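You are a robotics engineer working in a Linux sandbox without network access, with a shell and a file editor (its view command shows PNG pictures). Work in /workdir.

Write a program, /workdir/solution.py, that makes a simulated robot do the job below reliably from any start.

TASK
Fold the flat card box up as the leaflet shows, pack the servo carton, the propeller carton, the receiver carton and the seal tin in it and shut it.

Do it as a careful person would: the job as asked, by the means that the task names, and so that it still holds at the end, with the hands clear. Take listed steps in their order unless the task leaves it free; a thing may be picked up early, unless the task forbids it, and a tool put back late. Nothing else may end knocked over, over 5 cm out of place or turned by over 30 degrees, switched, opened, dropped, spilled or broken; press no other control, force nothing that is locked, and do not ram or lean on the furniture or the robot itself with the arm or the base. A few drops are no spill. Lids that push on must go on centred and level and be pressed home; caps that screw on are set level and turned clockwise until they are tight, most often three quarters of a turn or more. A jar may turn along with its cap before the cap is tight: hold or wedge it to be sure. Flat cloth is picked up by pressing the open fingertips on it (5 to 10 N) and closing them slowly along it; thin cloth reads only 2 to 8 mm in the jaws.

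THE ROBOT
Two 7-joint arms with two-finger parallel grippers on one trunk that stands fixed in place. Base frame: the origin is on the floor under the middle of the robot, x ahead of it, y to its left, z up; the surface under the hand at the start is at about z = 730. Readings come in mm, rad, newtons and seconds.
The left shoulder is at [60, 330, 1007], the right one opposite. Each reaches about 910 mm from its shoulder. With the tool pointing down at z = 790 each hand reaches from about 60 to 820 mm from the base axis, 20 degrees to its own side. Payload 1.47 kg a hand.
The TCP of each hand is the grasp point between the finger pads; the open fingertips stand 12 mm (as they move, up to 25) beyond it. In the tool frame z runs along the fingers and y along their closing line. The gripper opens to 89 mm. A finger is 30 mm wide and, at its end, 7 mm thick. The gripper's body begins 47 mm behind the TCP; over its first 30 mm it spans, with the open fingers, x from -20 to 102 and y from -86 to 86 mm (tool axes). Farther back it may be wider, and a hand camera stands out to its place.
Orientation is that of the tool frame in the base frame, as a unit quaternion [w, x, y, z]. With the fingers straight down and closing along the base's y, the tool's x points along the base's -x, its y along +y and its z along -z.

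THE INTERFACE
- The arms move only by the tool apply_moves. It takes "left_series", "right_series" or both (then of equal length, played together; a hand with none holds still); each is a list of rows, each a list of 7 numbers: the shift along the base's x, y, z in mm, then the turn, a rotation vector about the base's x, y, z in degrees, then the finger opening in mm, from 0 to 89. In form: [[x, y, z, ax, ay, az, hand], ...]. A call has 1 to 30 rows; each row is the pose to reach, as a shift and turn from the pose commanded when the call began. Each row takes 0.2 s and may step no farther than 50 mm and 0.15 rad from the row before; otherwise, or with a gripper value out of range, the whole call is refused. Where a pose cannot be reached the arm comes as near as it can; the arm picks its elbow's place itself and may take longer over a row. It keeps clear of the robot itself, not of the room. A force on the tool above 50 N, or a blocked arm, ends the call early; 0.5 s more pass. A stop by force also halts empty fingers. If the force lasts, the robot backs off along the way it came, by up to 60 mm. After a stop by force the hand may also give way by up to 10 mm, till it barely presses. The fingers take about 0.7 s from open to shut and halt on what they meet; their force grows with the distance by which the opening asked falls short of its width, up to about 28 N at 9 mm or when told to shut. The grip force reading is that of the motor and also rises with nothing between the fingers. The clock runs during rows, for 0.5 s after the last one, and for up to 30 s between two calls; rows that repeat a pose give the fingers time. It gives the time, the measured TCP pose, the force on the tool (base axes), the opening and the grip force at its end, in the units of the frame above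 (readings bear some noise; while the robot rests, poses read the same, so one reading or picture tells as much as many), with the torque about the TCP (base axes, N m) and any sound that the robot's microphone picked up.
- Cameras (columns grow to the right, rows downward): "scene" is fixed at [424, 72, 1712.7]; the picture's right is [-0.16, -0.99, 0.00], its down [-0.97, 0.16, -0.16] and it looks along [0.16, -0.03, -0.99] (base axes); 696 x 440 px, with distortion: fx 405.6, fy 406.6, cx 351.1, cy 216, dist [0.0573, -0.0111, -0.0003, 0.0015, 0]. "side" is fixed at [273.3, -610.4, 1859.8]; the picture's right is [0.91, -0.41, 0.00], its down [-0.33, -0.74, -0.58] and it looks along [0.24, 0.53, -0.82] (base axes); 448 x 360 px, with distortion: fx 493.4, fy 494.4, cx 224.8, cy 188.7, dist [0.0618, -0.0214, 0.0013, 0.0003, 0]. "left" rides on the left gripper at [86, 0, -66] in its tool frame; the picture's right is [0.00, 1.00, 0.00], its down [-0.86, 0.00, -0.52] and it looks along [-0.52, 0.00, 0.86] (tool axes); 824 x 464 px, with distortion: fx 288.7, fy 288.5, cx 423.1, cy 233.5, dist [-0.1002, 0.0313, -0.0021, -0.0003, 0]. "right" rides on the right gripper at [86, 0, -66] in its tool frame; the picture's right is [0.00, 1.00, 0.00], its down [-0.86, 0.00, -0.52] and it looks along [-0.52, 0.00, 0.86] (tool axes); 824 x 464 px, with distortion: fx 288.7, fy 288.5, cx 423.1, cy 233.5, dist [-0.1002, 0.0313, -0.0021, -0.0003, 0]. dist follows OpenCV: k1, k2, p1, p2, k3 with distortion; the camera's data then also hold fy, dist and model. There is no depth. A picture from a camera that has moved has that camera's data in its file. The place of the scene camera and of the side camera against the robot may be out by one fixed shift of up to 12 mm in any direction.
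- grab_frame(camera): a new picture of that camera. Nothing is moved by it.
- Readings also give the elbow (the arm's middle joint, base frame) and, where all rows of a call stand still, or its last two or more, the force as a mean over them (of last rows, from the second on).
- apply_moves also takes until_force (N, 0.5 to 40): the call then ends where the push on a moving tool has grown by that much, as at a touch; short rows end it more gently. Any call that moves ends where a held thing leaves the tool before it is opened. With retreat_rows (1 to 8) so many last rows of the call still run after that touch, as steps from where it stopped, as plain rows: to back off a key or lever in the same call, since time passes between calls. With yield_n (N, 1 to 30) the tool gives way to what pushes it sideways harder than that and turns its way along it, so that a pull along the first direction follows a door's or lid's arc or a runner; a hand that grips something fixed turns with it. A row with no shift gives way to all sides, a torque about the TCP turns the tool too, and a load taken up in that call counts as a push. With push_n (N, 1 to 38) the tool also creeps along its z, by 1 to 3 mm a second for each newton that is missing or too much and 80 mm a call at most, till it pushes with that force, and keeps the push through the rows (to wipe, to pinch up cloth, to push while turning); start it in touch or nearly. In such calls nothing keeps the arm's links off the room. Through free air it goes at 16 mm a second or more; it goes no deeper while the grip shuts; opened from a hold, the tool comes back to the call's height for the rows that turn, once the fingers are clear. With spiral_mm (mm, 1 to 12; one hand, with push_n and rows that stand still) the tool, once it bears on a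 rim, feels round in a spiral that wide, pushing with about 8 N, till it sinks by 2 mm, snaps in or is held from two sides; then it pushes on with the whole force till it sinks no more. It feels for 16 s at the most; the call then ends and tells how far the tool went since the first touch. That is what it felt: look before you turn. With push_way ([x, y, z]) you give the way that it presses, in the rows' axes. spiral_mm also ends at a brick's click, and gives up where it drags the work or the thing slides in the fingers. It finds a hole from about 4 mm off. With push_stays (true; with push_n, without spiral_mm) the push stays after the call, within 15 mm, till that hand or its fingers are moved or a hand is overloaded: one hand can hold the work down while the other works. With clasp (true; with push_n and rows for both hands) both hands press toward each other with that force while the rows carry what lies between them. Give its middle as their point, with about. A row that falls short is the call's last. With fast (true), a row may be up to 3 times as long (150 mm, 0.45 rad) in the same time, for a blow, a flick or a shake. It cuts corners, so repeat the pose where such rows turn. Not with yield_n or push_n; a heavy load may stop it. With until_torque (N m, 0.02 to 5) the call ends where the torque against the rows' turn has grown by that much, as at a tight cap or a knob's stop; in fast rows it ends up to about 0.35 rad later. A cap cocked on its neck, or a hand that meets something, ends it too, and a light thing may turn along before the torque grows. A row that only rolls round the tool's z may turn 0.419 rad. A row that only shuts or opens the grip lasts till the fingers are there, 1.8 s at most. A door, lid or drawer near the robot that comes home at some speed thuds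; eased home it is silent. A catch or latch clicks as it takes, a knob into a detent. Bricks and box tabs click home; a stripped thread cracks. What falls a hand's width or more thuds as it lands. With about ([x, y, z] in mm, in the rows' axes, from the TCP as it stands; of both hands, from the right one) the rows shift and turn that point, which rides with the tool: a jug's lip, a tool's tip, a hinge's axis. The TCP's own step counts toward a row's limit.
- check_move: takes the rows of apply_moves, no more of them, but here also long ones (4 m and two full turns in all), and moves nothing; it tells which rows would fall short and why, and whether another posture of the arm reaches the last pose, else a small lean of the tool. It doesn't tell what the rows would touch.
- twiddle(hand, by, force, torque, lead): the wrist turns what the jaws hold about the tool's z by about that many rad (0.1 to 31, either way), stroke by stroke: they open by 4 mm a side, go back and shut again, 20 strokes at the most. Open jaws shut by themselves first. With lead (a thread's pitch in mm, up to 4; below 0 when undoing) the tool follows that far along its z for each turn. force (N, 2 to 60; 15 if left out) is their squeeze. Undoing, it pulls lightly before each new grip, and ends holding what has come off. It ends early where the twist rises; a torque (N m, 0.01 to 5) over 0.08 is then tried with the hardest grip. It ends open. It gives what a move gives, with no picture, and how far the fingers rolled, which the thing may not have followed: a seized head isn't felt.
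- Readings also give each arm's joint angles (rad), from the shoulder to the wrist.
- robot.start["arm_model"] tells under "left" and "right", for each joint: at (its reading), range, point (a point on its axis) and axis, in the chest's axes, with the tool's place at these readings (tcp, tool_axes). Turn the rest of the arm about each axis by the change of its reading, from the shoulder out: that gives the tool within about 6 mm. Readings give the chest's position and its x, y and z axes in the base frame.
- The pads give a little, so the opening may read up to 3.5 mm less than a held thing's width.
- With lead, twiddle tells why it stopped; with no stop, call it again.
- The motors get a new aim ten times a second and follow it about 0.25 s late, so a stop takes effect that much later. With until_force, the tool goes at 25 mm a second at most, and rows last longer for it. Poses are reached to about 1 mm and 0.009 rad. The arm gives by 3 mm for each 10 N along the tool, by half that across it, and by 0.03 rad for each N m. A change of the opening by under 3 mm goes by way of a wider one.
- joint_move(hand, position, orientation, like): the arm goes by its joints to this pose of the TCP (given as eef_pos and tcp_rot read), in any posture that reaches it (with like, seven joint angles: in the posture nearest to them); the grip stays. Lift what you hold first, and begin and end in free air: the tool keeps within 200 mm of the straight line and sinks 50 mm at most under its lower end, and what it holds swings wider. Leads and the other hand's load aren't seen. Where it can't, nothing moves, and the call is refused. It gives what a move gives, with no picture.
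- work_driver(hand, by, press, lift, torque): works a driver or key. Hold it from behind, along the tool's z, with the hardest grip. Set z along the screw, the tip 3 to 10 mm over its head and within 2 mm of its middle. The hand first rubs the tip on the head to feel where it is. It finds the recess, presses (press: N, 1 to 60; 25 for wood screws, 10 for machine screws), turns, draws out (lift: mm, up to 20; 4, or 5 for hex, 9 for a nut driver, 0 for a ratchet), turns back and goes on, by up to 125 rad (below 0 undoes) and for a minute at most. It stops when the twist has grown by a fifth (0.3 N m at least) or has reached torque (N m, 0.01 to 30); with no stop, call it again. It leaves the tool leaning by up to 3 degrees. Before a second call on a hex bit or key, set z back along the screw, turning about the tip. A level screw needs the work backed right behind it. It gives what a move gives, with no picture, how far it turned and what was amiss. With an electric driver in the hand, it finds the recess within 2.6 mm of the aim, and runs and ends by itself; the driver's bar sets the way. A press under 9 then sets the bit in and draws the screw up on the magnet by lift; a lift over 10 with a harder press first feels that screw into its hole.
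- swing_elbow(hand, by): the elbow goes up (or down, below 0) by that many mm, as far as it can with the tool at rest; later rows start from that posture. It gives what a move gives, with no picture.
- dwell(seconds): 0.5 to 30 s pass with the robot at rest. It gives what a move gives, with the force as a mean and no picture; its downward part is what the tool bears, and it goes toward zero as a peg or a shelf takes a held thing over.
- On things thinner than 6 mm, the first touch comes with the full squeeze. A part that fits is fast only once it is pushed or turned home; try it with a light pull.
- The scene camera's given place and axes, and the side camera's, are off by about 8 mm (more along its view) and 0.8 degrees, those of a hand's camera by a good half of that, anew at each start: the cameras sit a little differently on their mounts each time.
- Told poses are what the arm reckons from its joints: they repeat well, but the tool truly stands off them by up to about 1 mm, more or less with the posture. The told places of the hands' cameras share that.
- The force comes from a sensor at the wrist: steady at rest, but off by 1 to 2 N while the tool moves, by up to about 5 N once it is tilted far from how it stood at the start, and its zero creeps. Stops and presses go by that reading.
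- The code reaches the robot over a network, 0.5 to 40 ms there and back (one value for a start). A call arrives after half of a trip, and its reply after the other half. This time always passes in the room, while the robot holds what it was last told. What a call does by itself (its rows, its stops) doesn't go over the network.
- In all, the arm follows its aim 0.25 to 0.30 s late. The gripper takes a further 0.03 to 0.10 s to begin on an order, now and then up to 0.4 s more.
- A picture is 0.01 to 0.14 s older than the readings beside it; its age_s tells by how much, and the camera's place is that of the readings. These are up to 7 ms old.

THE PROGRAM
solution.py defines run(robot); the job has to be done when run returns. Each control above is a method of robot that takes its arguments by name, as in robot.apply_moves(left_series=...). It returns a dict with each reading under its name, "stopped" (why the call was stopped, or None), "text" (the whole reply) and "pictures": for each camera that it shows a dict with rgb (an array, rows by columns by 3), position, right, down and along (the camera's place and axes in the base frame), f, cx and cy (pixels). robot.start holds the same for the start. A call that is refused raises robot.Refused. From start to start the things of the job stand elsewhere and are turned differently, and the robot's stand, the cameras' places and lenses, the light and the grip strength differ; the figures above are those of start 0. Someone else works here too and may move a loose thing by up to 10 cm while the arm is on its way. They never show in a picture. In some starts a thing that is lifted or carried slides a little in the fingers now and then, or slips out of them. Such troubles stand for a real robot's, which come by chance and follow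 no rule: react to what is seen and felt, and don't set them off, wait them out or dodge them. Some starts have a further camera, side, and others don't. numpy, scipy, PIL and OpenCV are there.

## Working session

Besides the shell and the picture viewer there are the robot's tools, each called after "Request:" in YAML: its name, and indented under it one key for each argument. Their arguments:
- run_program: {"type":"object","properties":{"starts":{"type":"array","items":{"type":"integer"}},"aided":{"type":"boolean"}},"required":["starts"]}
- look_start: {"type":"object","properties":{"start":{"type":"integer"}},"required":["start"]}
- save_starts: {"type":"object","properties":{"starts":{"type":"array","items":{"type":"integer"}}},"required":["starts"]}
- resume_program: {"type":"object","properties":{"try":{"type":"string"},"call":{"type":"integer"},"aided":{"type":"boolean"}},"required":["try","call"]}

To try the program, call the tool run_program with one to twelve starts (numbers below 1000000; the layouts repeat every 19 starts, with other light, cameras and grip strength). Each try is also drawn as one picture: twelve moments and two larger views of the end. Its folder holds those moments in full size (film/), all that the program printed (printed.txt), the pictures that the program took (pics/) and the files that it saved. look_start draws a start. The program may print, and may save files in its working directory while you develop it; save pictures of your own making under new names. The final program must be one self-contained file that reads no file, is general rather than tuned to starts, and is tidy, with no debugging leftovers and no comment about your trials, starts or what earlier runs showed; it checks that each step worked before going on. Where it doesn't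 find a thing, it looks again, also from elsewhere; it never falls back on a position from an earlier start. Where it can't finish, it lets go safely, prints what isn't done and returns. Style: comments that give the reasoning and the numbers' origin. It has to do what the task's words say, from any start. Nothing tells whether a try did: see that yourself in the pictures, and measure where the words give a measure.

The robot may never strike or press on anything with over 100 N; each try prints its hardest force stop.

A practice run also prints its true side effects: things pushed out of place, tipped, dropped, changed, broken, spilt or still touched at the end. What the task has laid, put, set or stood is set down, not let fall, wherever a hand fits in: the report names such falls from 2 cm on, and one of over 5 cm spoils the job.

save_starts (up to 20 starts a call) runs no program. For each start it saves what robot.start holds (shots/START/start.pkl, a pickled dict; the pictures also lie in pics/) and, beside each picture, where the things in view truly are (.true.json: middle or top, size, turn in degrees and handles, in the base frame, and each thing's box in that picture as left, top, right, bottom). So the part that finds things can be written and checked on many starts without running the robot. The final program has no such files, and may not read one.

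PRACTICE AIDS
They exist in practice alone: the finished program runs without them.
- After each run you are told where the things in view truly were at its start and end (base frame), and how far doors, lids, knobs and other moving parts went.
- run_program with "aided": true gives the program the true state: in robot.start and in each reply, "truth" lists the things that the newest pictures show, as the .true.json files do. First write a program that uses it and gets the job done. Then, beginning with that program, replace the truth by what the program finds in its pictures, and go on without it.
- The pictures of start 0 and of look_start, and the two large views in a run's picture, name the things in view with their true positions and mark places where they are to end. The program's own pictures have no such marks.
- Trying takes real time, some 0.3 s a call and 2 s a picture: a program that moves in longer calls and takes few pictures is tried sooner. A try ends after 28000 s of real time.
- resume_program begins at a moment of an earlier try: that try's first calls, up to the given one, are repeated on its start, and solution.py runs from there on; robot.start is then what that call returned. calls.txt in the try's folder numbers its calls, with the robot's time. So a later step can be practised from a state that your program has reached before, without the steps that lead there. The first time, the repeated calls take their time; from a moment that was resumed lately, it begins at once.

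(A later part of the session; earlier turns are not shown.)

Request:
run_program:
  starts: [26,27,29,31,33,35,37,20,23,25,36,34]
  aided: true

```text
start 26: the program ran to its end; ended at 488 s after 225 calls; force stops 0; side effects: none; picture: runs/046_start26/film.png
truly, at the start (base frame, mm): flat card box middle [498.0, 75.0, 731.0], turned -103.0 degrees; servo carton middle [376.0, -257.0, 740.0], turned -18.0 degrees; flat card box inside top [500.0, 75.0, 733.0], turned -103.0 degrees; propeller carton middle [422.0, -117.0, 739.0], turned -89.0 degrees; receiver carton middle [484.0, -111.0, 739.0], turned -82.0 degrees; seal tin middle [632.0, -196.0, 739.0], turned 23.0 degrees; flat card box left side middle [523.0, 180.0, 731.0], turned to 0.0 degrees (shut 90.0, open 0.0); flat card box left front ear middle [423.0, 203.0, 731.0], turned to -0.0 degrees (shut 90.0, open 0.0); blue test plug middle [487.0, 267.0, 736.0], turned 90.0 degrees; flat card box front wall middle [400.0, 98.0, 731.0], turned to -0.0 degrees (shut 90.0, open 0.0); flat card box wall top middle [374.0, 104.0, 731.0], turned to -0.0 degrees (shut 90.0, open 0.0); blue test plug middle [487.0, 313.0, 736.0], turned 90.0 degrees; flat card box inner wall middle [347.0, 110.0, 731.0], turned to -0.0 degrees (shut 90.0, open 0.0); blue test lead middle [392.0, 291.0, 733.0]; flat card box left back ear middle [621.0, 157.0, 731.0], turned to 0.0 degrees (shut 90.0, open 0.0); flat card box back wall middle [597.0, 52.0, 731.0], turned to -0.0 degrees (shut 90.0, open 0.0)
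truly, at the end (base frame, mm): flat card box middle [396.0, 70.0, 731.0], turned -87.0 degrees; servo carton middle [376.0, -257.0, 740.0], turned -18.0 degrees; flat card box inside top [398.0, 70.0, 733.0], turned -87.0 degrees; propeller carton middle [420.0, -183.0, 739.0], turned -90.0 degrees; receiver carton middle [548.0, -128.0, 739.0], turned 180.0 degrees; seal tin middle [632.0, -196.0, 739.0], turned 23.0 degrees; flat card box right side middle [401.0, -14.0, 756.0], turned to 90.4 degrees (shut 90.0, open 0.0); flat card box left side middle [392.0, 154.0, 756.0], turned to 90.4 degrees (shut 90.0, open 0.0); flat card box right back ear middle [473.0, 17.0, 755.0], turned to 88.3 degrees (shut 90.0, open 0.0); flat card box left back ear middle [467.0, 131.0, 755.0], turned to 89.3 degrees (shut 90.0, open 0.0); blue test plug middle [487.0, 267.0, 736.0], turned 90.0 degrees; blue test lead middle [392.0, 291.0, 733.0]; blue test plug middle [487.0, 313.0, 736.0], turned 90.0 degrees; flat card box right front ear middle [326.0, 12.0, 755.0], turned to 89.6 degrees (shut 90.0, open 0.0); flat card box left front ear middle [320.0, 121.0, 755.0], turned to 89.6 degrees (shut 90.0, open 0.0); flat card box wall top middle [323.0, 66.0, 780.0], turned to 86.7 degrees (shut 90.0, open 0.0)
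truly, parts that move: flat card box left side turns from 90 (shut) to 0 (open) degrees: 0 at the start, 0 to 147 on the way, 90.4 at the end; flat card box left front ear turns from 90 (shut) to 0 (open) degrees: -0 at the start, -29.4 to 150.1 on the way, 89.6 at the end; flat card box front wall turns from 90 (shut) to 0 (open) degrees: -0 at the start, -0 to 90.6 on the way, 89.4 at the end; flat card box wall top turns from 90 (shut) to 0 (open) degrees: -0 at the start, -0 to 97.9 on the way, 86.7 at the end; flat card box inner wall turns from 90 (shut) to 0 (open) degrees: -0 at the start, -0 to 109.8 on the way, 92.4 at the end; flat card box left back ear turns from 90 (shut) to 0 (open) degrees: 0 at the start, -29.3 to 154.3 on the way, 89.3 at the end; flat card box back wall turns from 90 (shut) to 0 (open) degrees: -0 at the start, -0.4 to 10.3 on the way, 10.3 at the end; flat card box right side turns from 90 (shut) to 0 (open) degrees: 0 at the start, 0 to 146.6 on the way, 90.4 at the end
Trying again: an arm fell short: row 1 (row 1: the arm would meet the other arm; short by 22.0 mm and 0.017 rad)
Stopped in folding the back wall : the box is not to be seen in any shape that it should have
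end calls 225 t=488 real 552 (396,70,3) t0 LS=90 RS=90 FW=89 BW=10 LBE=89 LFE=90 RFE=90 RBE=88 WT=87 IW=92 LID=-2

start 27: the program ran to its end; ended at 514 s after 245 calls; force stops 0; side effects: none; picture: runs/046_start27/film.png
truly, at the start (base frame, mm): flat card box middle [403.0, 139.0, 731.0], turned -106.0 degrees; servo carton middle [345.0, -114.0, 740.0], turned 51.0 degrees; flat card box inside top [405.0, 139.0, 733.0], turned -106.0 degrees; propeller carton middle [428.0, -146.0, 739.0], turned -88.0 degrees; receiver carton middle [274.0, -25.0, 739.0], turned -179.0 degrees; seal tin middle [585.0, -116.0, 739.0], turned 179.0 degrees; club t-shirt middle [516.0, -434.0, 732.0], its own corners (two of the hem, then the upper outer ends) [[271.0, -289.0, 732.0], [300.0, -620.0, 732.0], [653.0, -676.0, 733.0], [609.0, -173.0, 733.0]], the middle of its top edge [718.0, -417.0, 732.0], 100% lying open; flat card box left side middle [434.0, 243.0, 731.0], turned to 0.0 degrees (shut 90.0, open 0.0); flat card box right lid wing middle [567.0, -11.0, 731.0], turned to 0.0 degrees (shut 90.0, open 0.0); flat card box back wall middle [500.0, 111.0, 731.0], turned to -0.0 degrees (shut 90.0, open 0.0); flat card box left back ear middle [530.0, 215.0, 731.0], turned to 0.0 degrees (shut 90.0, open 0.0); flat card box front wall middle [307.0, 168.0, 731.0], turned to -0.0 degrees (shut 90.0, open 0.0); flat card box left front ear middle [335.0, 272.0, 731.0], turned to -0.0 degrees (shut 90.0, open 0.0); flat card box right back ear middle [469.0, 8.0, 731.0], turned to 0.0 degrees (shut 90.0, open 0.0); flat card box wall top middle [280.0, 176.0, 731.0], turned to -0.0 degrees (shut 90.0, open 0.0); flat card box right side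 middle [373.0, 36.0, 731.0], turned to 0.0 degrees (shut 90.0, open 0.0)
truly, at the end (base frame, mm): flat card box middle [372.0, 141.0, 732.0], turned -90.0 degrees; servo carton middle [345.0, -114.0, 740.0], turned 51.0 degrees; flat card box inside top [374.0, 141.0, 733.0], turned -90.0 degrees; propeller carton middle [428.0, -146.0, 739.0], turned -88.0 degrees; receiver carton middle [268.0, -88.0, 739.0], turned -179.0 degrees; seal tin middle [585.0, -116.0, 739.0], turned 179.0 degrees; flat card box right back ear middle [446.0, 84.0, 755.0], turned to 89.5 degrees (shut 90.0, open 0.0); flat card box left back ear middle [445.0, 198.0, 755.0], turned to 89.7 degrees (shut 90.0, open 0.0); flat card box right side middle [372.0, 57.0, 756.0], turned to 90.8 degrees (shut 90.0, open 0.0); flat card box left side middle [372.0, 224.0, 756.0], turned to 91.2 degrees (shut 90.0, open 0.0); blue test plug middle [437.0, 367.0, 736.0], turned 90.0 degrees; flat card box right lid wing middle [572.0, 44.0, 732.0], turned to 0.0 degrees (shut 90.0, open 0.0); flat card box left lid wing middle [571.0, 239.0, 732.0], turned to 0.4 degrees (shut 90.0, open 0.0); blue test plug middle [437.0, 413.0, 736.0], turned 90.0 degrees; flat card box back wall middle [473.0, 141.0, 732.0], turned to -0.1 degrees (shut 90.0, open 0.0); blue test lead middle [342.0, 391.0, 733.0]
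truly, parts that move: flat card box left side turns from 90 (shut) to 0 (open) degrees: 0 at the start, 0 to 148.7 on the way, 91.2 at the end; flat card box right lid wing turns from 90 (shut) to 0 (open) degrees: 0 at the start, 0 to 0 on the way, 0 at the end; flat card box back wall turns from 90 (shut) to 0 (open) degrees: -0 at the start, -0.1 to 0.2 on the way, -0.1 at the end; flat card box left back ear turns from 90 (shut) to 0 (open) degrees: 0 at the start, -37.1 to 153.3 on the way, 89.7 at the end; flat card box front wall turns from 90 (shut) to 0 (open) degrees: -0 at the start, -0 to 90.6 on the way, 89.4 at the end; flat card box left front ear turns from 90 (shut) to 0 (open) degrees: -0 at the start, -37.2 to 149.9 on the way, 89.6 at the end; flat card box right back ear turns from 90 (shut) to 0 (open) degrees: 0 at the start, -27.9 to 152.2 on the way, 89.5 at the end; flat card box wall top turns from 90 (shut) to 0 (open) degrees: -0 at the start, -0 to 98.3 on the way, 89.4 at the end
Trying again: an arm fell short: row 1 (row 1: the arm would meet the other arm; short by 29.0 mm and 0.035 rad)
Trying again: an arm fell short: row 1 (row 1: the arm would meet the other arm; short by 28.0 mm and 0.017 rad)
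Trying again: an arm fell short: row 1 (row 1: the arm would meet the other arm; short by 27.0 mm and 0.017 rad)
Trying again: an arm fell short: row 1 (row 1: the arm would meet the other arm; short by 26.0 mm and 0.017 rad)
Stopped in folding the back wall : the back wall is not creased
end calls 245 t=514 real 583 (372,141,0) t0 LS=91 RS=91 FW=89 LBE=90 LFE=90 RFE=90 RBE=90 WT=89 IW=90

start 29: the program crashed; ended at 755 s after 320 calls; force stops 0; side effects: none; picture: runs/046_start29/film.png
truly, at the start (base frame, mm): flat card box middle [430.0, 57.0, 731.0], turned -62.0 degrees; servo carton middle [367.0, -238.0, 740.0], turned -158.0 degrees; flat card box inside top [431.0, 58.0, 733.0], turned -62.0 degrees; propeller carton middle [278.0, -164.0, 739.0], turned 144.0 degrees; receiver carton middle [562.0, -174.0, 739.0], turned -66.0 degrees; seal tin middle [468.0, -282.0, 739.0], turned 50.0 degrees; flat card box back wall middle [519.0, 104.0, 731.0], turned to 0.0 degrees (shut 90.0, open 0.0); flat card box right side middle [481.0, -38.0, 731.0], turned to 0.0 degrees (shut 90.0, open 0.0); flat card box right back ear middle [569.0, 9.0, 731.0], turned to 0.0 degrees (shut 90.0, open 0.0); flat card box front wall middle [341.0, 9.0, 731.0], turned to -0.0 degrees (shut 90.0, open 0.0); flat card box left side middle [379.0, 152.0, 731.0], turned to -0.0 degrees (shut 90.0, open 0.0); flat card box left back ear middle [467.0, 199.0, 731.0], turned to 0.0 degrees (shut 90.0, open 0.0); club t-shirt middle [516.0, -484.0, 732.0], its own corners (two of the hem, then the upper outer ends) [[271.0, -339.0, 732.0], [300.0, -671.0, 732.0], [653.0, -726.0, 733.0], [609.0, -223.0, 733.0]], the middle of its top edge [718.0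, -467.0, 732.0], 100% lying open; flat card box wall top middle [317.0, -4.0, 731.0], turned to 0.0 degrees (shut 90.0, open 0.0); flat card box right front ear middle [391.0, -87.0, 731.0], turned to -0.0 degrees (shut 90.0, open 0.0); flat card box lid middle [603.0, 150.0, 731.0], turned to 0.0 degrees (shut 90.0, open 0.0)
truly, at the end (base frame, mm): flat card box middle [371.0, 56.0, 731.0], turned -90.0 degrees; servo carton middle [367.0, -238.0, 740.0], turned -158.0 degrees; flat card box inside top [372.0, 56.0, 733.0], turned -90.0 degrees; propeller carton middle [278.0, -164.0, 739.0], turned 144.0 degrees; receiver carton middle [562.0, -174.0, 739.0], turned -66.0 degrees; seal tin middle [468.0, -282.0, 739.0], turned 50.0 degrees; flat card box left side middle [371.0, 140.0, 756.0], turned to 89.8 degrees (shut 90.0, open 0.0); flat card box left front ear middle [297.0, 111.0, 756.0], turned to 89.6 degrees (shut 90.0, open 0.0); flat card box wall top middle [297.0, 56.0, 780.0], turned to 85.5 degrees (shut 90.0, open 0.0); flat card box inner wall middle [301.0, 56.0, 756.0], turned to 93.7 degrees (shut 90.0, open 0.0); flat card box left back ear middle [445.0, 113.0, 756.0], turned to 88.3 degrees (shut 90.0, open 0.0); flat card box front wall middle [294.0, 56.0, 756.0], turned to 89.4 degrees (shut 90.0, open 0.0); flat card box back wall middle [466.0, 56.0, 746.0], turned to 38.3 degrees (shut 90.0, open 0.0); flat card box right front ear middle [297.0, 1.0, 756.0], turned to 89.6 degrees (shut 90.0, open 0.0); flat card box right side middle [371.0, -28.0, 756.0], turned to 89.4 degrees (shut 90.0, open 0.0); flat card box right back ear middle [445.0, -1.0, 756.0], turned to 88.4 degrees (shut 90.0, open 0.0)
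truly, parts that move: flat card box back wall turns from 90 (shut) to 0 (open) degrees: 0 at the start, -0.3 to 40.3 on the way, 38.3 at the end; flat card box right side turns from 90 (shut) to 0 (open) degrees: 0 at the start, 0 to 146.6 on the way, 89.4 at the end; flat card box right back ear turns from 90 (shut) to 0 (open) degrees: 0 at the start, -27.9 to 152.6 on the way, 88.4 at the end; flat card box front wall turns from 90 (shut) to 0 (open) degrees: -0 at the start, -0 to 90.5 on the way, 89.4 at the end; flat card box left side turns from 90 (shut) to 0 (open) degrees: -0 at the start, -0 to 148.5 on the way, 89.8 at the end; flat card box left back ear turns from 90 (shut) to 0 (open) degrees: 0 at the start, -36.3 to 152.8 on the way, 88.3 at the end; flat card box wall top turns from 90 (shut) to 0 (open) degrees: 0 at the start, 0 to 98.1 on the way, 85.5 at the end; flat card box right front ear turns from 90 (shut) to 0 (open) degrees: -0 at the start, -27.9 to 150.7 on the way, 89.6 at the end
ve({hand: poses}, **options)
           ~~~~~~~~~^^^^^^^^^^^^^^^^^^^^^^^^^^
  File "solution.py", line 578, in move
    raise Failed(stopped or 'an arm fell short: ' + short)
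<run_path>.Failed: an arm fell short: row 1 (row 1: the arm would meet the robot's body; short by 12.0 mm and 0.0 rad)

During handling of the above exception, another exception occurred:

Traceback (most recent call last):
  File "solution.py", line 1486, in run
    try: step(job)
         ~~~~^^^^^
  File "solution.py", line 1265, in fold_lid
    self.move_box(self.places['lid'], lay_flat=True)
    ~~~~~~~~~~~~~^^^^^^^^^^^^^^^^^^^^^^^^^^^^^^^^^^^
  File "solution.py", line 994, in move_box
    self.until('the box cannot be moved', done, action)
    ~~~~~~~~~~^^^^^^^^^^^^^^^^^^^^^^^^^^^^^^^^^^^^^^^^^
  File "solution.py", line 928, in until
    self.recover(trouble)
    ~~~~~~~~~~~~^^^^^^^^^
  File "solution.py", line 907, in recover
    self.withdraw(hand)
    ~~~~~~~~~~~~~^^^^^^
  File "solution.py", line 916, in withdraw
    self.arms.go(hand, shifted(pose, -80 * pose.axes[:, 2]), step=15, hold=1)
    ~~~~~~~~~~~~^^^^^^^^^^^^^^^^^^^^^^^^^^^^^^^^^^^^^^^^^^^^^^^^^^^^^^^^^^^^^
  File "solution.py", line 590, in go
    return self.move({hand: poses}, **options)
           ~~~~~~~~~^^^^^^^^^^^^^^^^^^^^^^^^^^
  File "solution.py", line 578, in move
    raise Failed(stopped or 'an arm fell short: ' + short)
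<run_path>.Failed: an arm fell short: row 1 (row 1: the arm would meet the robot's body; short by 13.0 mm and 0.0 rad)

During handling of the above exception, another exception occurred:

Traceback (most recent call last):
  File "solution.py", line 1489, in run
    for h in SIGN: job.withdraw(h)
                   ~~~~~~~~~~~~^^^
  File "solution.py", line 916, in withdraw
    self.arms.go(hand, shifted(pose, -80 * pose.axes[:, 2]), step=15, hold=1)
    ~~~~~~~~~~~~^^^^^^^^^^^^^^^^^^^^^^^^^^^^^^^^^^^^^^^^^^^^^^^^^^^^^^^^^^^^^
  File "solution.py", line 590, in go
    return self.move({hand: poses}, **options)
           ~~~~~~~~~^^^^^^^^^^^^^^^^^^^^^^^^^^
  File "solution.py", line 578, in move
    raise Failed(stopped or 'an arm fell short: ' + short)
<run_path>.Failed: an arm fell short: row 1 (row 1: the arm would meet the robot's body; short by 13.0 mm and 0.0 rad)

start 31: the program ran to its end; ended at 504 s after 240 calls; force stops 0; side effects: none; picture: runs/046_start31/film.png
truly, at the start (base frame, mm): flat card box middle [389.0, 165.0, 731.0], turned -98.0 degrees; servo carton middle [286.0, -154.0, 740.0], turned -1.0 degrees; flat card box inside top [391.0, 164.0, 733.0], turned -98.0 degrees; propeller carton middle [384.0, -30.0, 739.0], turned 79.0 degrees; receiver carton middle [413.0, -125.0, 739.0], turned -110.0 degrees; seal tin middle [565.0, -91.0, 739.0], turned -49.0 degrees; flat card box left side middle [404.0, 272.0, 731.0], turned to 0.0 degrees (shut 90.0, open 0.0); flat card box back wall middle [489.0, 151.0, 731.0], turned to -0.0 degrees (shut 90.0, open 0.0); flat card box right back ear middle [473.0, 44.0, 731.0], turned to 0.0 degrees (shut 90.0, open 0.0); flat card box left back ear middle [504.0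, 257.0, 731.0], turned to 0.0 degrees (shut 90.0, open 0.0); flat card box front wall middle [289.0, 179.0, 731.0], turned to -0.0 degrees (shut 90.0, open 0.0); flat card box right side middle [374.0, 58.0, 731.0], turned to 0.0 degrees (shut 90.0, open 0.0); flat card box left front ear middle [303.0, 286.0, 731.0], turned to -0.0 degrees (shut 90.0, open 0.0); flat card box right lid wing middle [573.0, 40.0, 731.0], turned to 0.0 degrees (shut 90.0, open 0.0); flat card box wall top middle [262.0, 183.0, 731.0], turned to -0.0 degrees (shut 90.0, open 0.0); blue test plug middle [437.0, 367.0, 736.0], turned 90.0 degrees
truly, at the end (base frame, mm): flat card box middle [373.0, 166.0, 732.0], turned -90.0 degrees; servo carton middle [286.0, -154.0, 740.0], turned -1.0 degrees; flat card box inside top [374.0, 166.0, 733.0], turned -90.0 degrees; propeller carton middle [457.0, -32.0, 739.0], turned 0.0 degrees; receiver carton middle [413.0, -125.0, 739.0], turned -110.0 degrees; seal tin middle [565.0, -91.0, 739.0], turned -49.0 degrees; flat card box left back ear middle [446.0, 223.0, 756.0], turned to 90.1 degrees (shut 90.0, open 0.0); flat card box right back ear middle [446.0, 109.0, 755.0], turned to 90.1 degrees (shut 90.0, open 0.0); blue test plug middle [437.0, 367.0, 736.0], turned 90.0 degrees; flat card box left side middle [373.0, 250.0, 756.0], turned to 89.8 degrees (shut 90.0, open 0.0); flat card box right side middle [373.0, 82.0, 756.0], turned to 90.7 degrees (shut 90.0, open 0.0); blue test plug middle [437.0, 413.0, 736.0], turned 90.0 degrees; flat card box left lid wing middle [572.0, 264.0, 732.0], turned to 0.3 degrees (shut 90.0, open 0.0); flat card box right lid wing middle [572.0, 69.0, 732.0], turned to 0.0 degrees (shut 90.0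, open 0.0); yellow test plug middle [437.0, 462.0, 736.0], turned 90.0 degrees; blue test lead middle [342.0, 390.0, 733.0]
truly, parts that move: flat card box left side turns from 90 (shut) to 0 (open) degrees: 0 at the start, 0 to 147.5 on the way, 89.8 at the end; flat card box back wall turns from 90 (shut) to 0 (open) degrees: -0 at the start, -0.1 to 0.2 on the way, -0.1 at the end; flat card box right back ear turns from 90 (shut) to 0 (open) degrees: 0 at the start, -29.3 to 153.1 on the way, 90.1 at the end; flat card box left back ear turns from 90 (shut) to 0 (open) degrees: 0 at the start, -31.6 to 153.8 on the way, 90.1 at the end; flat card box front wall turns from 90 (shut) to 0 (open) degrees: -0 at the start, -0 to 90.6 on the way, 89.4 at the end; flat card box right side turns from 90 (shut) to 0 (open) degrees: 0 at the start, 0 to 147 on the way, 90.7 at the end; flat card box left front ear turns from 90 (shut) to 0 (open) degrees: -0 at the start, -31.6 to 150.4 on the way, 89.6 at the end; flat card box right lid wing turns from 90 (shut) to 0 (open) degrees: 0 at the start, 0 to 0 on the way, 0 at the end
Trying again: an arm fell short: row 1 (row 1: the arm would meet the other arm; short by 20.0 mm and 0.017 rad)
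Trying again: an arm fell short: row 5 (row 5: the arm would meet the other arm; short by 32.0 mm and 0.017 rad)
Trying again: an arm fell short: row 5 (row 5: the arm would meet the other arm; short by 31.0 mm and 0.017 rad)
Trying again: an arm fell short: row 5 (row 5: the arm would meet the other arm; short by 31.0 mm and 0.017 rad)
Stopped in folding the back wall : the back wall is not creased
end calls 240 t=504 real 575 (373,166,0) t0 LS=90 RS=91 FW=89 LBE=90 LFE=90 RFE=90 RBE=90 WT=86 IW=93

start 33: the program ran to its end; ended at 499 s after 242 calls; force stops 0; side effects: none; picture: runs/046_start33/film.png
truly, at the start (base frame, mm): flat card box middle [382.0, 152.0, 731.0], turned -98.0 degrees; servo carton middle [316.0, -38.0, 740.0], turned 87.0 degrees; flat card box inside top [384.0, 152.0, 733.0], turned -98.0 degrees; propeller carton middle [428.0, -104.0, 739.0], turned -6.0 degrees; receiver carton middle [512.0, -73.0, 739.0], turned 86.0 degrees; seal tin middle [714.0, -107.0, 739.0], turned 144.0 degrees; flat card box left back ear middle [497.0, 244.0, 731.0], turned to 0.0 degrees (shut 90.0, open 0.0); flat card box back wall middle [482.0, 137.0, 731.0], turned to -0.0 degrees (shut 90.0, open 0.0); flat card box left lid wing middle [594.0, 220.0, 731.0], turned to 0.0 degrees (shut 90.0, open 0.0); flat card box lid middle [577.0, 123.0, 731.0], turned to -0.0 degrees (shut 90.0, open 0.0); flat card box left side middle [398.0, 259.0, 731.0], turned to 0.0 degrees (shut 90.0, open 0.0); flat card box right back ear middle [466.0, 31.0, 731.0], turned to 0.0 degrees (shut 90.0, open 0.0); flat card box right lid wing middle [565.0, 26.0, 731.0], turned to 0.0 degrees (shut 90.0, open 0.0); flat card box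 lid flap middle [667.0, 110.0, 731.0], turned to 0.0 degrees (shut 90.0, open 0.0); club t-shirt middle [566.0, -384.0, 732.0], its own corners (two of the hem, then the upper outer ends) [[321.0, -239.0, 732.0], [350.0, -570.0, 732.0], [703.0, -626.0, 733.0], [659.0, -123.0, 733.0]], the middle of its top edge [768.0, -366.0, 732.0], 100% lying open; flat card box right side middle [367.0, 45.0, 731.0], turned to 0.0 degrees (shut 90.0, open 0.0)
truly, at the end (base frame, mm): flat card box middle [369.0, 153.0, 732.0], turned -90.0 degrees; servo carton middle [315.0, -108.0, 740.0], turned 0.0 degrees; flat card box inside top [371.0, 153.0, 733.0], turned -90.0 degrees; propeller carton middle [428.0, -104.0, 739.0], turned -6.0 degrees; receiver carton middle [512.0, -73.0, 739.0], turned 86.0 degrees; seal tin middle [714.0, -107.0, 739.0], turned 144.0 degrees; flat card box left back ear middle [443.0, 210.0, 755.0], turned to 87.9 degrees (shut 90.0, open 0.0); flat card box right back ear middle [442.0, 96.0, 755.0], turned to 90.3 degrees (shut 90.0, open 0.0); flat card box right side middle [369.0, 69.0, 756.0], turned to 90.6 degrees (shut 90.0, open 0.0); flat card box left side middle [369.0, 237.0, 756.0], turned to 90.6 degrees (shut 90.0, open 0.0); blue test plug middle [487.0, 417.0, 736.0], turned 90.0 degrees; flat card box left lid wing middle [568.0, 251.0, 732.0], turned to 0.4 degrees (shut 90.0, open 0.0); flat card box right lid wing middle [569.0, 56.0, 732.0], turned to 0.0 degrees (shut 90.0, open 0.0); flat card box back wall middle [470.0, 153.0, 732.0], turned to -0.1 degrees (shut 90.0, open 0.0); blue test plug middle [487.0, 463.0, 736.0], turned 90.0 degrees; blue test lead middle [392.0, 441.0, 733.0]
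truly, parts that move: flat card box left back ear turns from 90 (shut) to 0 (open) degrees: 0 at the start, -27.9 to 150.1 on the way, 87.9 at the end; flat card box back wall turns from 90 (shut) to 0 (open) degrees: -0 at the start, -0.5 to 0.2 on the way, -0.1 at the end; flat card box left lid wing turns from 90 (shut) to 0 (open) degrees: 0 at the start, 0 to 0.4 on the way, 0.4 at the end; flat card box lid turns from 90 (shut) to 0 (open) degrees: -0 at the start, -0.1 to 0.2 on the way, 0.1 at the end; flat card box left side turns from 90 (shut) to 0 (open) degrees: 0 at the start, 0 to 146.6 on the way, 90.6 at the end; flat card box right back ear turns from 90 (shut) to 0 (open) degrees: 0 at the start, -28.6 to 153.4 on the way, 90.3 at the end; flat card box right lid wing turns from 90 (shut) to 0 (open) degrees: 0 at the start, 0 to 0 on the way, 0 at the end; flat card box lid flap turns from 90 (shut) to 0 (open) degrees: 0 at the start, 0 to 0.1 on the way, 0.1 at the end
Trying again: an arm fell short: row 1 (row 1: the arm would meet the other arm; short by 38.0 mm and 0.052 rad)
Trying again: an arm fell short: row 5 (row 5: the arm would meet the other arm; short by 30.0 mm and 0.017 rad)
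Trying again: an arm fell short: row 5 (row 5: the arm would meet the other arm; short by 27.0 mm and 0.017 rad)
Trying again: an arm fell short: row 5 (row 5: the arm would meet the other arm; short by 24.0 mm and 0.017 rad)
Stopped in folding the back wall : the back wall is not creased
end calls 242 t=499 real 572 (369,153,0) t0 LS=91 RS=91 FW=89 LBE=88 LFE=90 RFE=90 RBE=90 WT=86 IW=93

start 35: the program ran to its end; ended at 526 s after 254 calls; force stops 0; side effects: none; picture: runs/046_start35/film.png
truly, at the start (base frame, mm): flat card box middle [471.0, 90.0, 731.0], turned -81.0 degrees; servo carton middle [400.0, -110.0, 740.0], turned 85.0 degrees; flat card box inside top [472.0, 91.0, 733.0], turned -81.0 degrees; propeller carton middle [596.0, -180.0, 739.0], turned -98.0 degrees; receiver carton middle [654.0, -53.0, 739.0], turned 15.0 degrees; seal tin middle [537.0, -94.0, 739.0], turned 98.0 degrees; flat card box left lid wing middle [652.0, 218.0, 731.0], turned to 0.0 degrees (shut 90.0, open 0.0); flat card box left back ear middle [553.0, 212.0, 731.0], turned to 0.0 degrees (shut 90.0, open 0.0); flat card box lid middle [665.0, 121.0, 731.0], turned to 0.0 degrees (shut 90.0, open 0.0); flat card box back wall middle [570.0, 106.0, 731.0], turned to -0.0 degrees (shut 90.0, open 0.0); flat card box left side middle [454.0, 197.0, 731.0], turned to 0.0 degrees (shut 90.0, open 0.0); blue test plug middle [487.0, 317.0, 736.0], turned 90.0 degrees; flat card box lid flap middle [754.0, 135.0, 731.0], turned to 0.0 degrees (shut 90.0, open 0.0); blue test plug middle [487.0, 363.0, 736.0], turned 90.0 degrees; flat card box right lid wing middle [683.0, 24.0, 731.0], turned to 0.0 degrees (shut 90.0, open 0.0); flat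 card box right back ear middle [586.0, -1.0, 731.0], turned to 0.0 degrees (shut 90.0, open 0.0)
truly, at the end (base frame, mm): flat card box middle [372.0, 91.0, 732.0], turned -90.0 degrees; servo carton middle [400.0, -110.0, 740.0], turned 85.0 degrees; flat card box inside top [373.0, 91.0, 733.0], turned -90.0 degrees; propeller carton middle [596.0, -180.0, 739.0], turned -98.0 degrees; receiver carton middle [664.0, -116.0, 739.0], turned 0.0 degrees; seal tin middle [527.0, -160.0, 739.0], turned 72.0 degrees; flat card box right back ear middle [446.0, 35.0, 755.0], turned to 88.4 degrees (shut 90.0, open 0.0); flat card box left back ear middle [445.0, 148.0, 755.0], turned to 88.6 degrees (shut 90.0, open 0.0); flat card box right side middle [372.0, 7.0, 756.0], turned to 90.4 degrees (shut 90.0, open 0.0); blue test plug middle [487.0, 317.0, 736.0], turned 90.0 degrees; flat card box left side middle [371.0, 175.0, 756.0], turned to 90.4 degrees (shut 90.0, open 0.0); flat card box right lid wing middle [572.0, -5.0, 732.0], turned to 0.0 degrees (shut 90.0, open 0.0); flat card box left lid wing middle [570.0, 190.0, 732.0], turned to 0.3 degrees (shut 90.0, open 0.0); blue test plug middle [487.0, 363.0, 736.0], turned 90.0 degrees; blue test lead middle [392.0, 341.0, 733.0]; flat card box back wall middle [472.0, 92.0, 732.0], turned to -0.1 degrees (shut 90.0, open 0.0)
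truly, parts that move: flat card box left lid wing turns from 90 (shut) to 0 (open) degrees: 0 at the start, 0 to 0.3 on the way, 0.3 at the end; flat card box left back ear turns from 90 (shut) to 0 (open) degrees: 0 at the start, -31.1 to 151.3 on the way, 88.6 at the end; flat card box lid turns from 90 (shut) to 0 (open) degrees: 0 at the start, -0.1 to 0.1 on the way, 0.1 at the end; flat card box back wall turns from 90 (shut) to 0 (open) degrees: -0 at the start, -0.2 to 0.2 on the way, -0.1 at the end; flat card box left side turns from 90 (shut) to 0 (open) degrees: 0 at the start, 0 to 147.4 on the way, 90.4 at the end; flat card box lid flap turns from 90 (shut) to 0 (open) degrees: 0 at the start, 0 to 0.1 on the way, 0.1 at the end; flat card box right lid wing turns from 90 (shut) to 0 (open) degrees: 0 at the start, 0 to 0 on the way, 0 at the end; flat card box right back ear turns from 90 (shut) to 0 (open) degrees: 0 at the start, -27.9 to 151.1 on the way, 88.4 at the end
Trying again: an arm fell short: row 1 (row 1: the arm would meet the other arm; short by 34.0 mm and 0.035 rad)
Trying again: an arm fell short: row 4 (row 4: the arm would meet the other arm; short by 26.0 mm and 0.017 rad)
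Trying again: an arm fell short: row 4 (row 4: the arm would meet the other arm; short by 23.0 mm and 0.017 rad)
Trying again: an arm fell short: row 1 (row 1: the arm would meet the other arm; short by 29.0 mm and 0.017 rad)
Stopped in folding the back wall : the back wall is not creased
end calls 254 t=526 real 603 (372,91,0) t0 LS=90 RS=90 FW=89 LBE=89 LFE=90 RFE=90 RBE=88 WT=85 IW=94

start 37: the program ran to its end; ended at 488 s after 233 calls; force stops 0; side effects: none; picture: runs/046_start37/film.png
truly, at the start (base frame, mm): flat card box middle [362.0, 238.0, 731.0], turned -86.0 degrees; servo carton middle [274.0, -16.0, 740.0], turned 115.0 degrees; flat card box inside top [364.0, 238.0, 733.0], turned -86.0 degrees; propeller carton middle [397.0, 0.0, 739.0], turned 10.0 degrees; receiver carton middle [648.0, 21.0, 739.0], turned -3.0 degrees; seal tin middle [518.0, -8.0, 739.0], turned -132.0 degrees; flat card box back wall middle [463.0, 245.0, 731.0], turned to -0.0 degrees (shut 90.0, open 0.0); flat card box left back ear middle [455.0, 353.0, 731.0], turned to 0.0 degrees (shut 90.0, open 0.0); flat card box left side middle [355.0, 346.0, 731.0], turned to 0.0 degrees (shut 90.0, open 0.0); flat card box right back ear middle [469.0, 137.0, 731.0], turned to 0.0 degrees (shut 90.0, open 0.0); flat card box lid middle [558.0, 251.0, 731.0], turned to -0.0 degrees (shut 90.0, open 0.0); flat card box right side middle [369.0, 130.0, 731.0], turned to 0.0 degrees (shut 90.0, open 0.0); flat card box left lid wing middle [555.0, 349.0, 731.0], turned to 0.0 degrees (shut 90.0, open 0.0); flat card box front wall middle [261.0, 232.0, 731.0], turned to -0.0 degrees (shut 90.0, open 0.0); club t-shirt middle [516.0, -334.0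, 732.0], its own corners (two of the hem, then the upper outer ends) [[271.0, -189.0, 732.0], [300.0, -520.0, 732.0], [653.0, -576.0, 733.0], [609.0, -73.0, 733.0]], the middle of its top edge [718.0, -317.0, 732.0], 100% lying open; flat card box left front ear middle [253.0, 339.0, 731.0], turned to -0.0 degrees (shut 90.0, open 0.0)
truly, at the end (base frame, mm): flat card box middle [369.0, 221.0, 732.0], turned -89.0 degrees; servo carton middle [274.0, -16.0, 740.0], turned 115.0 degrees; flat card box inside top [371.0, 221.0, 733.0], turned -89.0 degrees; propeller carton middle [397.0, 0.0, 739.0], turned 10.0 degrees; receiver carton middle [648.0, 21.0, 739.0], turned -3.0 degrees; seal tin middle [518.0, -8.0, 739.0], turned -132.0 degrees; flat card box left back ear middle [443.0, 279.0, 756.0], turned to 87.6 degrees (shut 90.0, open 0.0); flat card box right back ear middle [443.0, 164.0, 756.0], turned to 90.1 degrees (shut 90.0, open 0.0); flat card box left side middle [368.0, 305.0, 756.0], turned to 89.6 degrees (shut 90.0, open 0.0); flat card box right side middle [370.0, 137.0, 756.0], turned to 89.0 degrees (shut 90.0, open 0.0); blue test plug middle [437.0, 467.0, 736.0], turned 90.0 degrees; flat card box left lid wing middle [567.0, 321.0, 732.0], turned to 0.3 degrees (shut 90.0, open 0.0); flat card box right lid wing middle [569.0, 125.0, 732.0], turned to 0.0 degrees (shut 90.0, open 0.0); blue test plug middle [437.0, 513.0, 736.0], turned 90.0 degrees; flat card box back wall middle [470.0, 222.0, 732.0], turned to -0.1 degrees (shut 90.0, open 0.0); flat card box left front ear middle [295.0, 275.0, 756.0], turned to 89.6 degrees (shut 90.0, open 0.0)
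truly, parts that move: flat card box back wall turns from 90 (shut) to 0 (open) degrees: -0 at the start, -0.2 to 0.3 on the way, -0.1 at the end; flat card box left back ear turns from 90 (shut) to 0 (open) degrees: 0 at the start, -29.9 to 150.5 on the way, 87.6 at the end; flat card box left side turns from 90 (shut) to 0 (open) degrees: 0 at the start, 0 to 147.1 on the way, 89.6 at the end; flat card box right back ear turns from 90 (shut) to 0 (open) degrees: 0 at the start, -27.9 to 153.5 on the way, 90.1 at the end; flat card box lid turns from 90 (shut) to 0 (open) degrees: -0 at the start, -0.1 to 0.1 on the way, 0.1 at the end; flat card box right side turns from 90 (shut) to 0 (open) degrees: 0 at the start, 0 to 146.6 on the way, 89 at the end; flat card box left lid wing turns from 90 (shut) to 0 (open) degrees: 0 at the start, 0 to 0.3 on the way, 0.3 at the end; flat card box front wall turns from 90 (shut) to 0 (open) degrees: -0 at the start, -0 to 90.6 on the way, 89.4 at the end
Trying again: an arm fell short: row 3 (row 3: the arm would meet the other arm; short by 23.0 mm and 0.035 rad)
Trying again: an arm fell short: row 1 (row 1: the arm would meet the other arm; short by 23.0 mm and 0.017 rad)
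Trying again: an arm fell short: row 3 (row 3: the arm would meet the other arm; short by 27.0 mm and 0.017 rad)
Trying again: an arm fell short: row 1 (row 1: the arm would meet the other arm; short by 26.0 mm and 0.017 rad)
Stopped in folding the back wall : the back wall is not creased
end calls 233 t=488 real 590 (369,221,1) t0 LS=90 RS=89 FW=89 LBE=88 LFE=90 RFE=90 RBE=90 WT=85 IW=94

start 20: the program ran to its end; ended at 980 s after 414 calls; force stops 0; side effects: none; picture: runs/046_start20/film.png
truly, at the start (base frame, mm): flat card box middle [379.0, 185.0, 731.0], turned -65.0 degrees; servo carton middle [433.0, -2.0, 740.0], turned -69.0 degrees; flat card box inside top [381.0, 186.0, 733.0], turned -65.0 degrees; propeller carton middle [681.0, 26.0, 739.0], turned -57.0 degrees; receiver carton middle [455.0, -104.0, 739.0], turned -79.0 degrees; seal tin middle [568.0, -75.0, 739.0], turned 131.0 degrees; flat card box left back ear middle [425.0, 325.0, 731.0], turned to 0.0 degrees (shut 90.0, open 0.0); flat card box right side middle [425.0, 87.0, 731.0], turned to 0.0 degrees (shut 90.0, open 0.0); flat card box left side middle [334.0, 284.0, 731.0], turned to -0.0 degrees (shut 90.0, open 0.0); flat card box back wall middle [471.0, 228.0, 731.0], turned to -0.0 degrees (shut 90.0, open 0.0); flat card box right front ear middle [331.0, 44.0, 731.0], turned to -0.0 degrees (shut 90.0, open 0.0); blue test plug middle [437.0, 417.0, 736.0], turned 90.0 degrees; flat card box right back ear middle [515.0, 129.0, 731.0], turned to 0.0 degrees (shut 90.0, open 0.0); flat card box left lid wing middle [519.0, 358.0, 731.0], turned to 0.0 degrees (shut 90.0, open 0.0); flat card box lid middle [557.0, 268.0, 731.0], turned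 to 0.0 degrees (shut 90.0, open 0.0); blue test lead middle [342.0, 441.0, 733.0]
truly, at the end (base frame, mm): flat card box middle [425.0, 109.0, 731.0], turned -90.0 degrees; servo carton middle [397.0, 142.0, 743.0], turned 179.0 degrees; flat card box inside top [427.0, 109.0, 733.0], turned -90.0 degrees; propeller carton middle [456.0, 145.0, 742.0], turned -91.0 degrees; receiver carton middle [395.0, 79.0, 742.0], turned 179.0 degrees; seal tin middle [456.0, 75.0, 742.0], turned 89.0 degrees; flat card box right lid wing middle [429.0, 29.0, 761.0], turned to 88.0 degrees (shut 90.0, open 0.0); flat card box left lid wing middle [430.0, 187.0, 761.0], turned to 92.6 degrees (shut 90.0, open 0.0); flat card box right side middle [425.0, 25.0, 756.0], turned to 90.1 degrees (shut 90.0, open 0.0); flat card box left side middle [425.0, 193.0, 756.0], turned to 89.5 degrees (shut 90.0, open 0.0); flat card box lid middle [432.0, 109.0, 779.0], turned to 92.7 degrees (shut 90.0, open 0.0); flat card box right back ear middle [498.0, 51.0, 755.0], turned to 90.0 degrees (shut 90.0, open 0.0); flat card box right front ear middle [351.0, 54.0, 755.0], turned to 89.6 degrees (shut 90.0, open 0.0); flat card box left back ear middle [499.0, 166.0, 756.0], turned to 89.8 degrees (shut 90.0, open 0.0); flat card box left front ear middle [352.0, 164.0, 756.0], turned to 89.6 degrees (shut 90.0, open 0.0); flat card box wall top middle [352.0, 109.0, 780.0], turned to 85.1 degrees (shut 90.0, open 0.0)
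truly, parts that move: flat card box left back ear turns from 90 (shut) to 0 (open) degrees: 0 at the start, -37 to 155.5 on the way, 89.8 at the end; flat card box right side turns from 90 (shut) to 0 (open) degrees: 0 at the start, 0 to 146.7 on the way, 90.1 at the end; flat card box left side turns from 90 (shut) to 0 (open) degrees: -0 at the start, -0 to 148.7 on the way, 89.5 at the end; flat card box back wall turns from 90 (shut) to 0 (open) degrees: -0 at the start, -0.1 to 90.5 on the way, 87.4 at the end; flat card box right front ear turns from 90 (shut) to 0 (open) degrees: -0 at the start, -27.9 to 147.1 on the way, 89.6 at the end; flat card box right back ear turns from 90 (shut) to 0 (open) degrees: 0 at the start, -27.9 to 157.9 on the way, 90 at the end; flat card box left lid wing turns from 90 (shut) to 0 (open) degrees: 0 at the start, 0 to 154.8 on the way, 92.6 at the end; flat card box lid turns from 90 (shut) to 0 (open) degrees: 0 at the start, -0.5 to 92.7 on the way, 92.7 at the end
ALL DONE
end calls 414 t=980 real 1000 (425,109,0) t0 LS=90 RS=90 FW=89 BW=87 LBE=90 LFE=90 RFE=90 RBE=90 WT=85 IW=94 LID=93 FL=87 LW=93 RW=88

start 23: the program ran to its end; ended at 964 s after 411 calls; force stops 0; side effects: none; picture: runs/046_start23/film.png
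truly, at the start (base frame, mm): flat card box middle [508.0, 176.0, 731.0], turned -105.0 degrees; servo carton middle [407.0, -118.0, 740.0], turned 108.0 degrees; flat card box inside top [509.0, 175.0, 733.0], turned -105.0 degrees; propeller carton middle [385.0, -25.0, 739.0], turned -137.0 degrees; receiver carton middle [323.0, 44.0, 739.0], turned -178.0 degrees; seal tin middle [614.0, -42.0, 739.0], turned -70.0 degrees; flat card box left side middle [536.0, 280.0, 731.0], turned to 0.0 degrees (shut 90.0, open 0.0); flat card box left back ear middle [632.0, 254.0, 731.0], turned to 0.0 degrees (shut 90.0, open 0.0); blue test plug middle [487.0, 417.0, 736.0], turned 90.0 degrees; flat card box left front ear middle [437.0, 307.0, 731.0], turned to -0.0 degrees (shut 90.0, open 0.0); blue test plug middle [487.0, 463.0, 736.0], turned 90.0 degrees; flat card box back wall middle [605.0, 150.0, 731.0], turned to -0.0 degrees (shut 90.0, open 0.0); flat card box front wall middle [410.0, 202.0, 731.0], turned to -0.0 degrees (shut 90.0, open 0.0); flat card box left lid wing middle [725.0, 219.0, 731.0], turned to 0.0 degrees (shut 90.0, open 0.0); flat card box wall top middle [384.0, 209.0, 731.0], turned to -0.0 degrees (shut 90.0, open 0.0); yellow test plug middle [487.0, 512.0, 736.0], turned 90.0 degrees
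truly, at the end (base frame, mm): flat card box middle [426.0, 109.0, 731.0], turned -90.0 degrees; servo carton middle [398.0, 141.0, 743.0], turned 1.0 degrees; flat card box inside top [427.0, 109.0, 733.0], turned -90.0 degrees; propeller carton middle [457.0, 143.0, 742.0], turned -180.0 degrees; receiver carton middle [399.0, 78.0, 742.0], turned -180.0 degrees; seal tin middle [458.0, 74.0, 742.0], turned -94.0 degrees; flat card box right lid wing middle [430.0, 30.0, 760.0], turned to 90.5 degrees (shut 90.0, open 0.0); flat card box left lid wing middle [430.0, 187.0, 760.0], turned to 92.8 degrees (shut 90.0, open 0.0); flat card box right side middle [426.0, 25.0, 756.0], turned to 89.6 degrees (shut 90.0, open 0.0); flat card box left side middle [425.0, 193.0, 756.0], turned to 89.3 degrees (shut 90.0, open 0.0); flat card box right back ear middle [499.0, 52.0, 756.0], turned to 89.4 degrees (shut 90.0, open 0.0); flat card box left back ear middle [499.0, 166.0, 756.0], turned to 89.4 degrees (shut 90.0, open 0.0); flat card box lid middle [433.0, 109.0, 779.0], turned to 93.2 degrees (shut 90.0, open 0.0); flat card box right front ear middle [352.0, 54.0, 756.0], turned to 89.6 degrees (shut 90.0, open 0.0); flat card box left front ear middle [352.0, 164.0, 756.0], turned to 89.6 degrees (shut 90.0, open 0.0); flat card box wall top middle [352.0, 109.0, 780.0], turned to 85.0 degrees (shut 90.0, open 0.0)
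truly, parts that move: flat card box left side turns from 90 (shut) to 0 (open) degrees: 0 at the start, 0 to 148.2 on the way, 89.3 at the end; flat card box left back ear turns from 90 (shut) to 0 (open) degrees: 0 at the start, -35.1 to 153.2 on the way, 89.4 at the end; flat card box left front ear turns from 90 (shut) to 0 (open) degrees: -0 at the start, -35.2 to 149.8 on the way, 89.6 at the end; flat card box back wall turns from 90 (shut) to 0 (open) degrees: -0 at the start, -0.4 to 90.5 on the way, 87.4 at the end; flat card box front wall turns from 90 (shut) to 0 (open) degrees: -0 at the start, -0 to 90.5 on the way, 89.4 at the end; flat card box left lid wing turns from 90 (shut) to 0 (open) degrees: 0 at the start, 0 to 155.2 on the way, 92.8 at the end; flat card box wall top turns from 90 (shut) to 0 (open) degrees: -0 at the start, -0 to 97.6 on the way, 85 at the end; flat card box right side turns from 90 (shut) to 0 (open) degrees: 0 at the start, 0 to 144.9 on the way, 89.6 at the end
Trying again: an arm fell short: row 1 (row 1: the arm would meet the other arm; short by 21.0 mm and 0.017 rad)
ALL DONE
end calls 411 t=964 real 991 (426,109,0) t0 LS=89 RS=90 FW=89 BW=87 LBE=89 LFE=90 RFE=90 RBE=89 WT=85 IW=94 LID=93 FL=86 LW=93 RW=90

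start 25: the program ran to its end; ended at 503 s after 240 calls; force stops 0; side effects: none; picture: runs/046_start25/film.png
truly, at the start (base frame, mm): flat card box middle [447.0, 163.0, 731.0], turned -96.0 degrees; servo carton middle [294.0, -159.0, 740.0], turned 65.0 degrees; flat card box inside top [449.0, 163.0, 733.0], turned -96.0 degrees; propeller carton middle [355.0, -16.0, 739.0], turned -174.0 degrees; receiver carton middle [474.0, -173.0, 739.0], turned 169.0 degrees; seal tin middle [563.0, -130.0, 739.0], turned 88.0 degrees; flat card box front wall middle [347.0, 175.0, 731.0], turned to -0.0 degrees (shut 90.0, open 0.0); flat card box left side middle [459.0, 271.0, 731.0], turned to 0.0 degrees (shut 90.0, open 0.0); flat card box right side middle [435.0, 56.0, 731.0], turned to 0.0 degrees (shut 90.0, open 0.0); flat card box wall top middle [320.0, 178.0, 731.0], turned to -0.0 degrees (shut 90.0, open 0.0); flat card box back wall middle [547.0, 152.0, 731.0], turned to -0.0 degrees (shut 90.0, open 0.0); flat card box right back ear middle [534.0, 45.0, 731.0], turned to 0.0 degrees (shut 90.0, open 0.0); flat card box left front ear middle [357.0, 282.0, 731.0], turned to -0.0 degrees (shut 90.0, open 0.0); flat card box inner wall middle [293.0, 181.0, 731.0], turned to -0.0 degrees (shut 90.0, open 0.0); flat card box right front ear middle [333.0, 68.0, 731.0], turned to -0.0 degrees (shut 90.0, open 0.0); flat card box left back ear middle [559.0, 259.0, 731.0], turned to 0.0 degrees (shut 90.0, open 0.0)
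truly, at the end (base frame, mm): flat card box middle [370.0, 163.0, 732.0], turned -90.0 degrees; servo carton middle [294.0, -159.0, 740.0], turned 65.0 degrees; flat card box inside top [372.0, 163.0, 733.0], turned -90.0 degrees; propeller carton middle [357.0, -83.0, 739.0], turned -180.0 degrees; receiver carton middle [474.0, -173.0, 739.0], turned 169.0 degrees; seal tin middle [563.0, -130.0, 739.0], turned 88.0 degrees; flat card box left back ear middle [445.0, 220.0, 756.0], turned to 87.5 degrees (shut 90.0, open 0.0); flat card box right back ear middle [442.0, 106.0, 756.0], turned to 92.2 degrees (shut 90.0, open 0.0); blue test plug middle [437.0, 367.0, 736.0], turned 90.0 degrees; flat card box left side middle [370.0, 248.0, 756.0], turned to 89.4 degrees (shut 90.0, open 0.0); flat card box right side middle [370.0, 79.0, 756.0], turned to 89.0 degrees (shut 90.0, open 0.0); blue test plug middle [437.0, 413.0, 736.0], turned 90.0 degrees; flat card box left lid wing middle [570.0, 261.0, 732.0], turned to 0.4 degrees (shut 90.0, open 0.0); flat card box right lid wing middle [569.0, 65.0, 732.0], turned to 0.1 degrees (shut 90.0, open 0.0); blue test lead middle [342.0, 391.0, 733.0]; yellow test plug middle [437.0, 462.0, 736.0], turned 90.0 degrees
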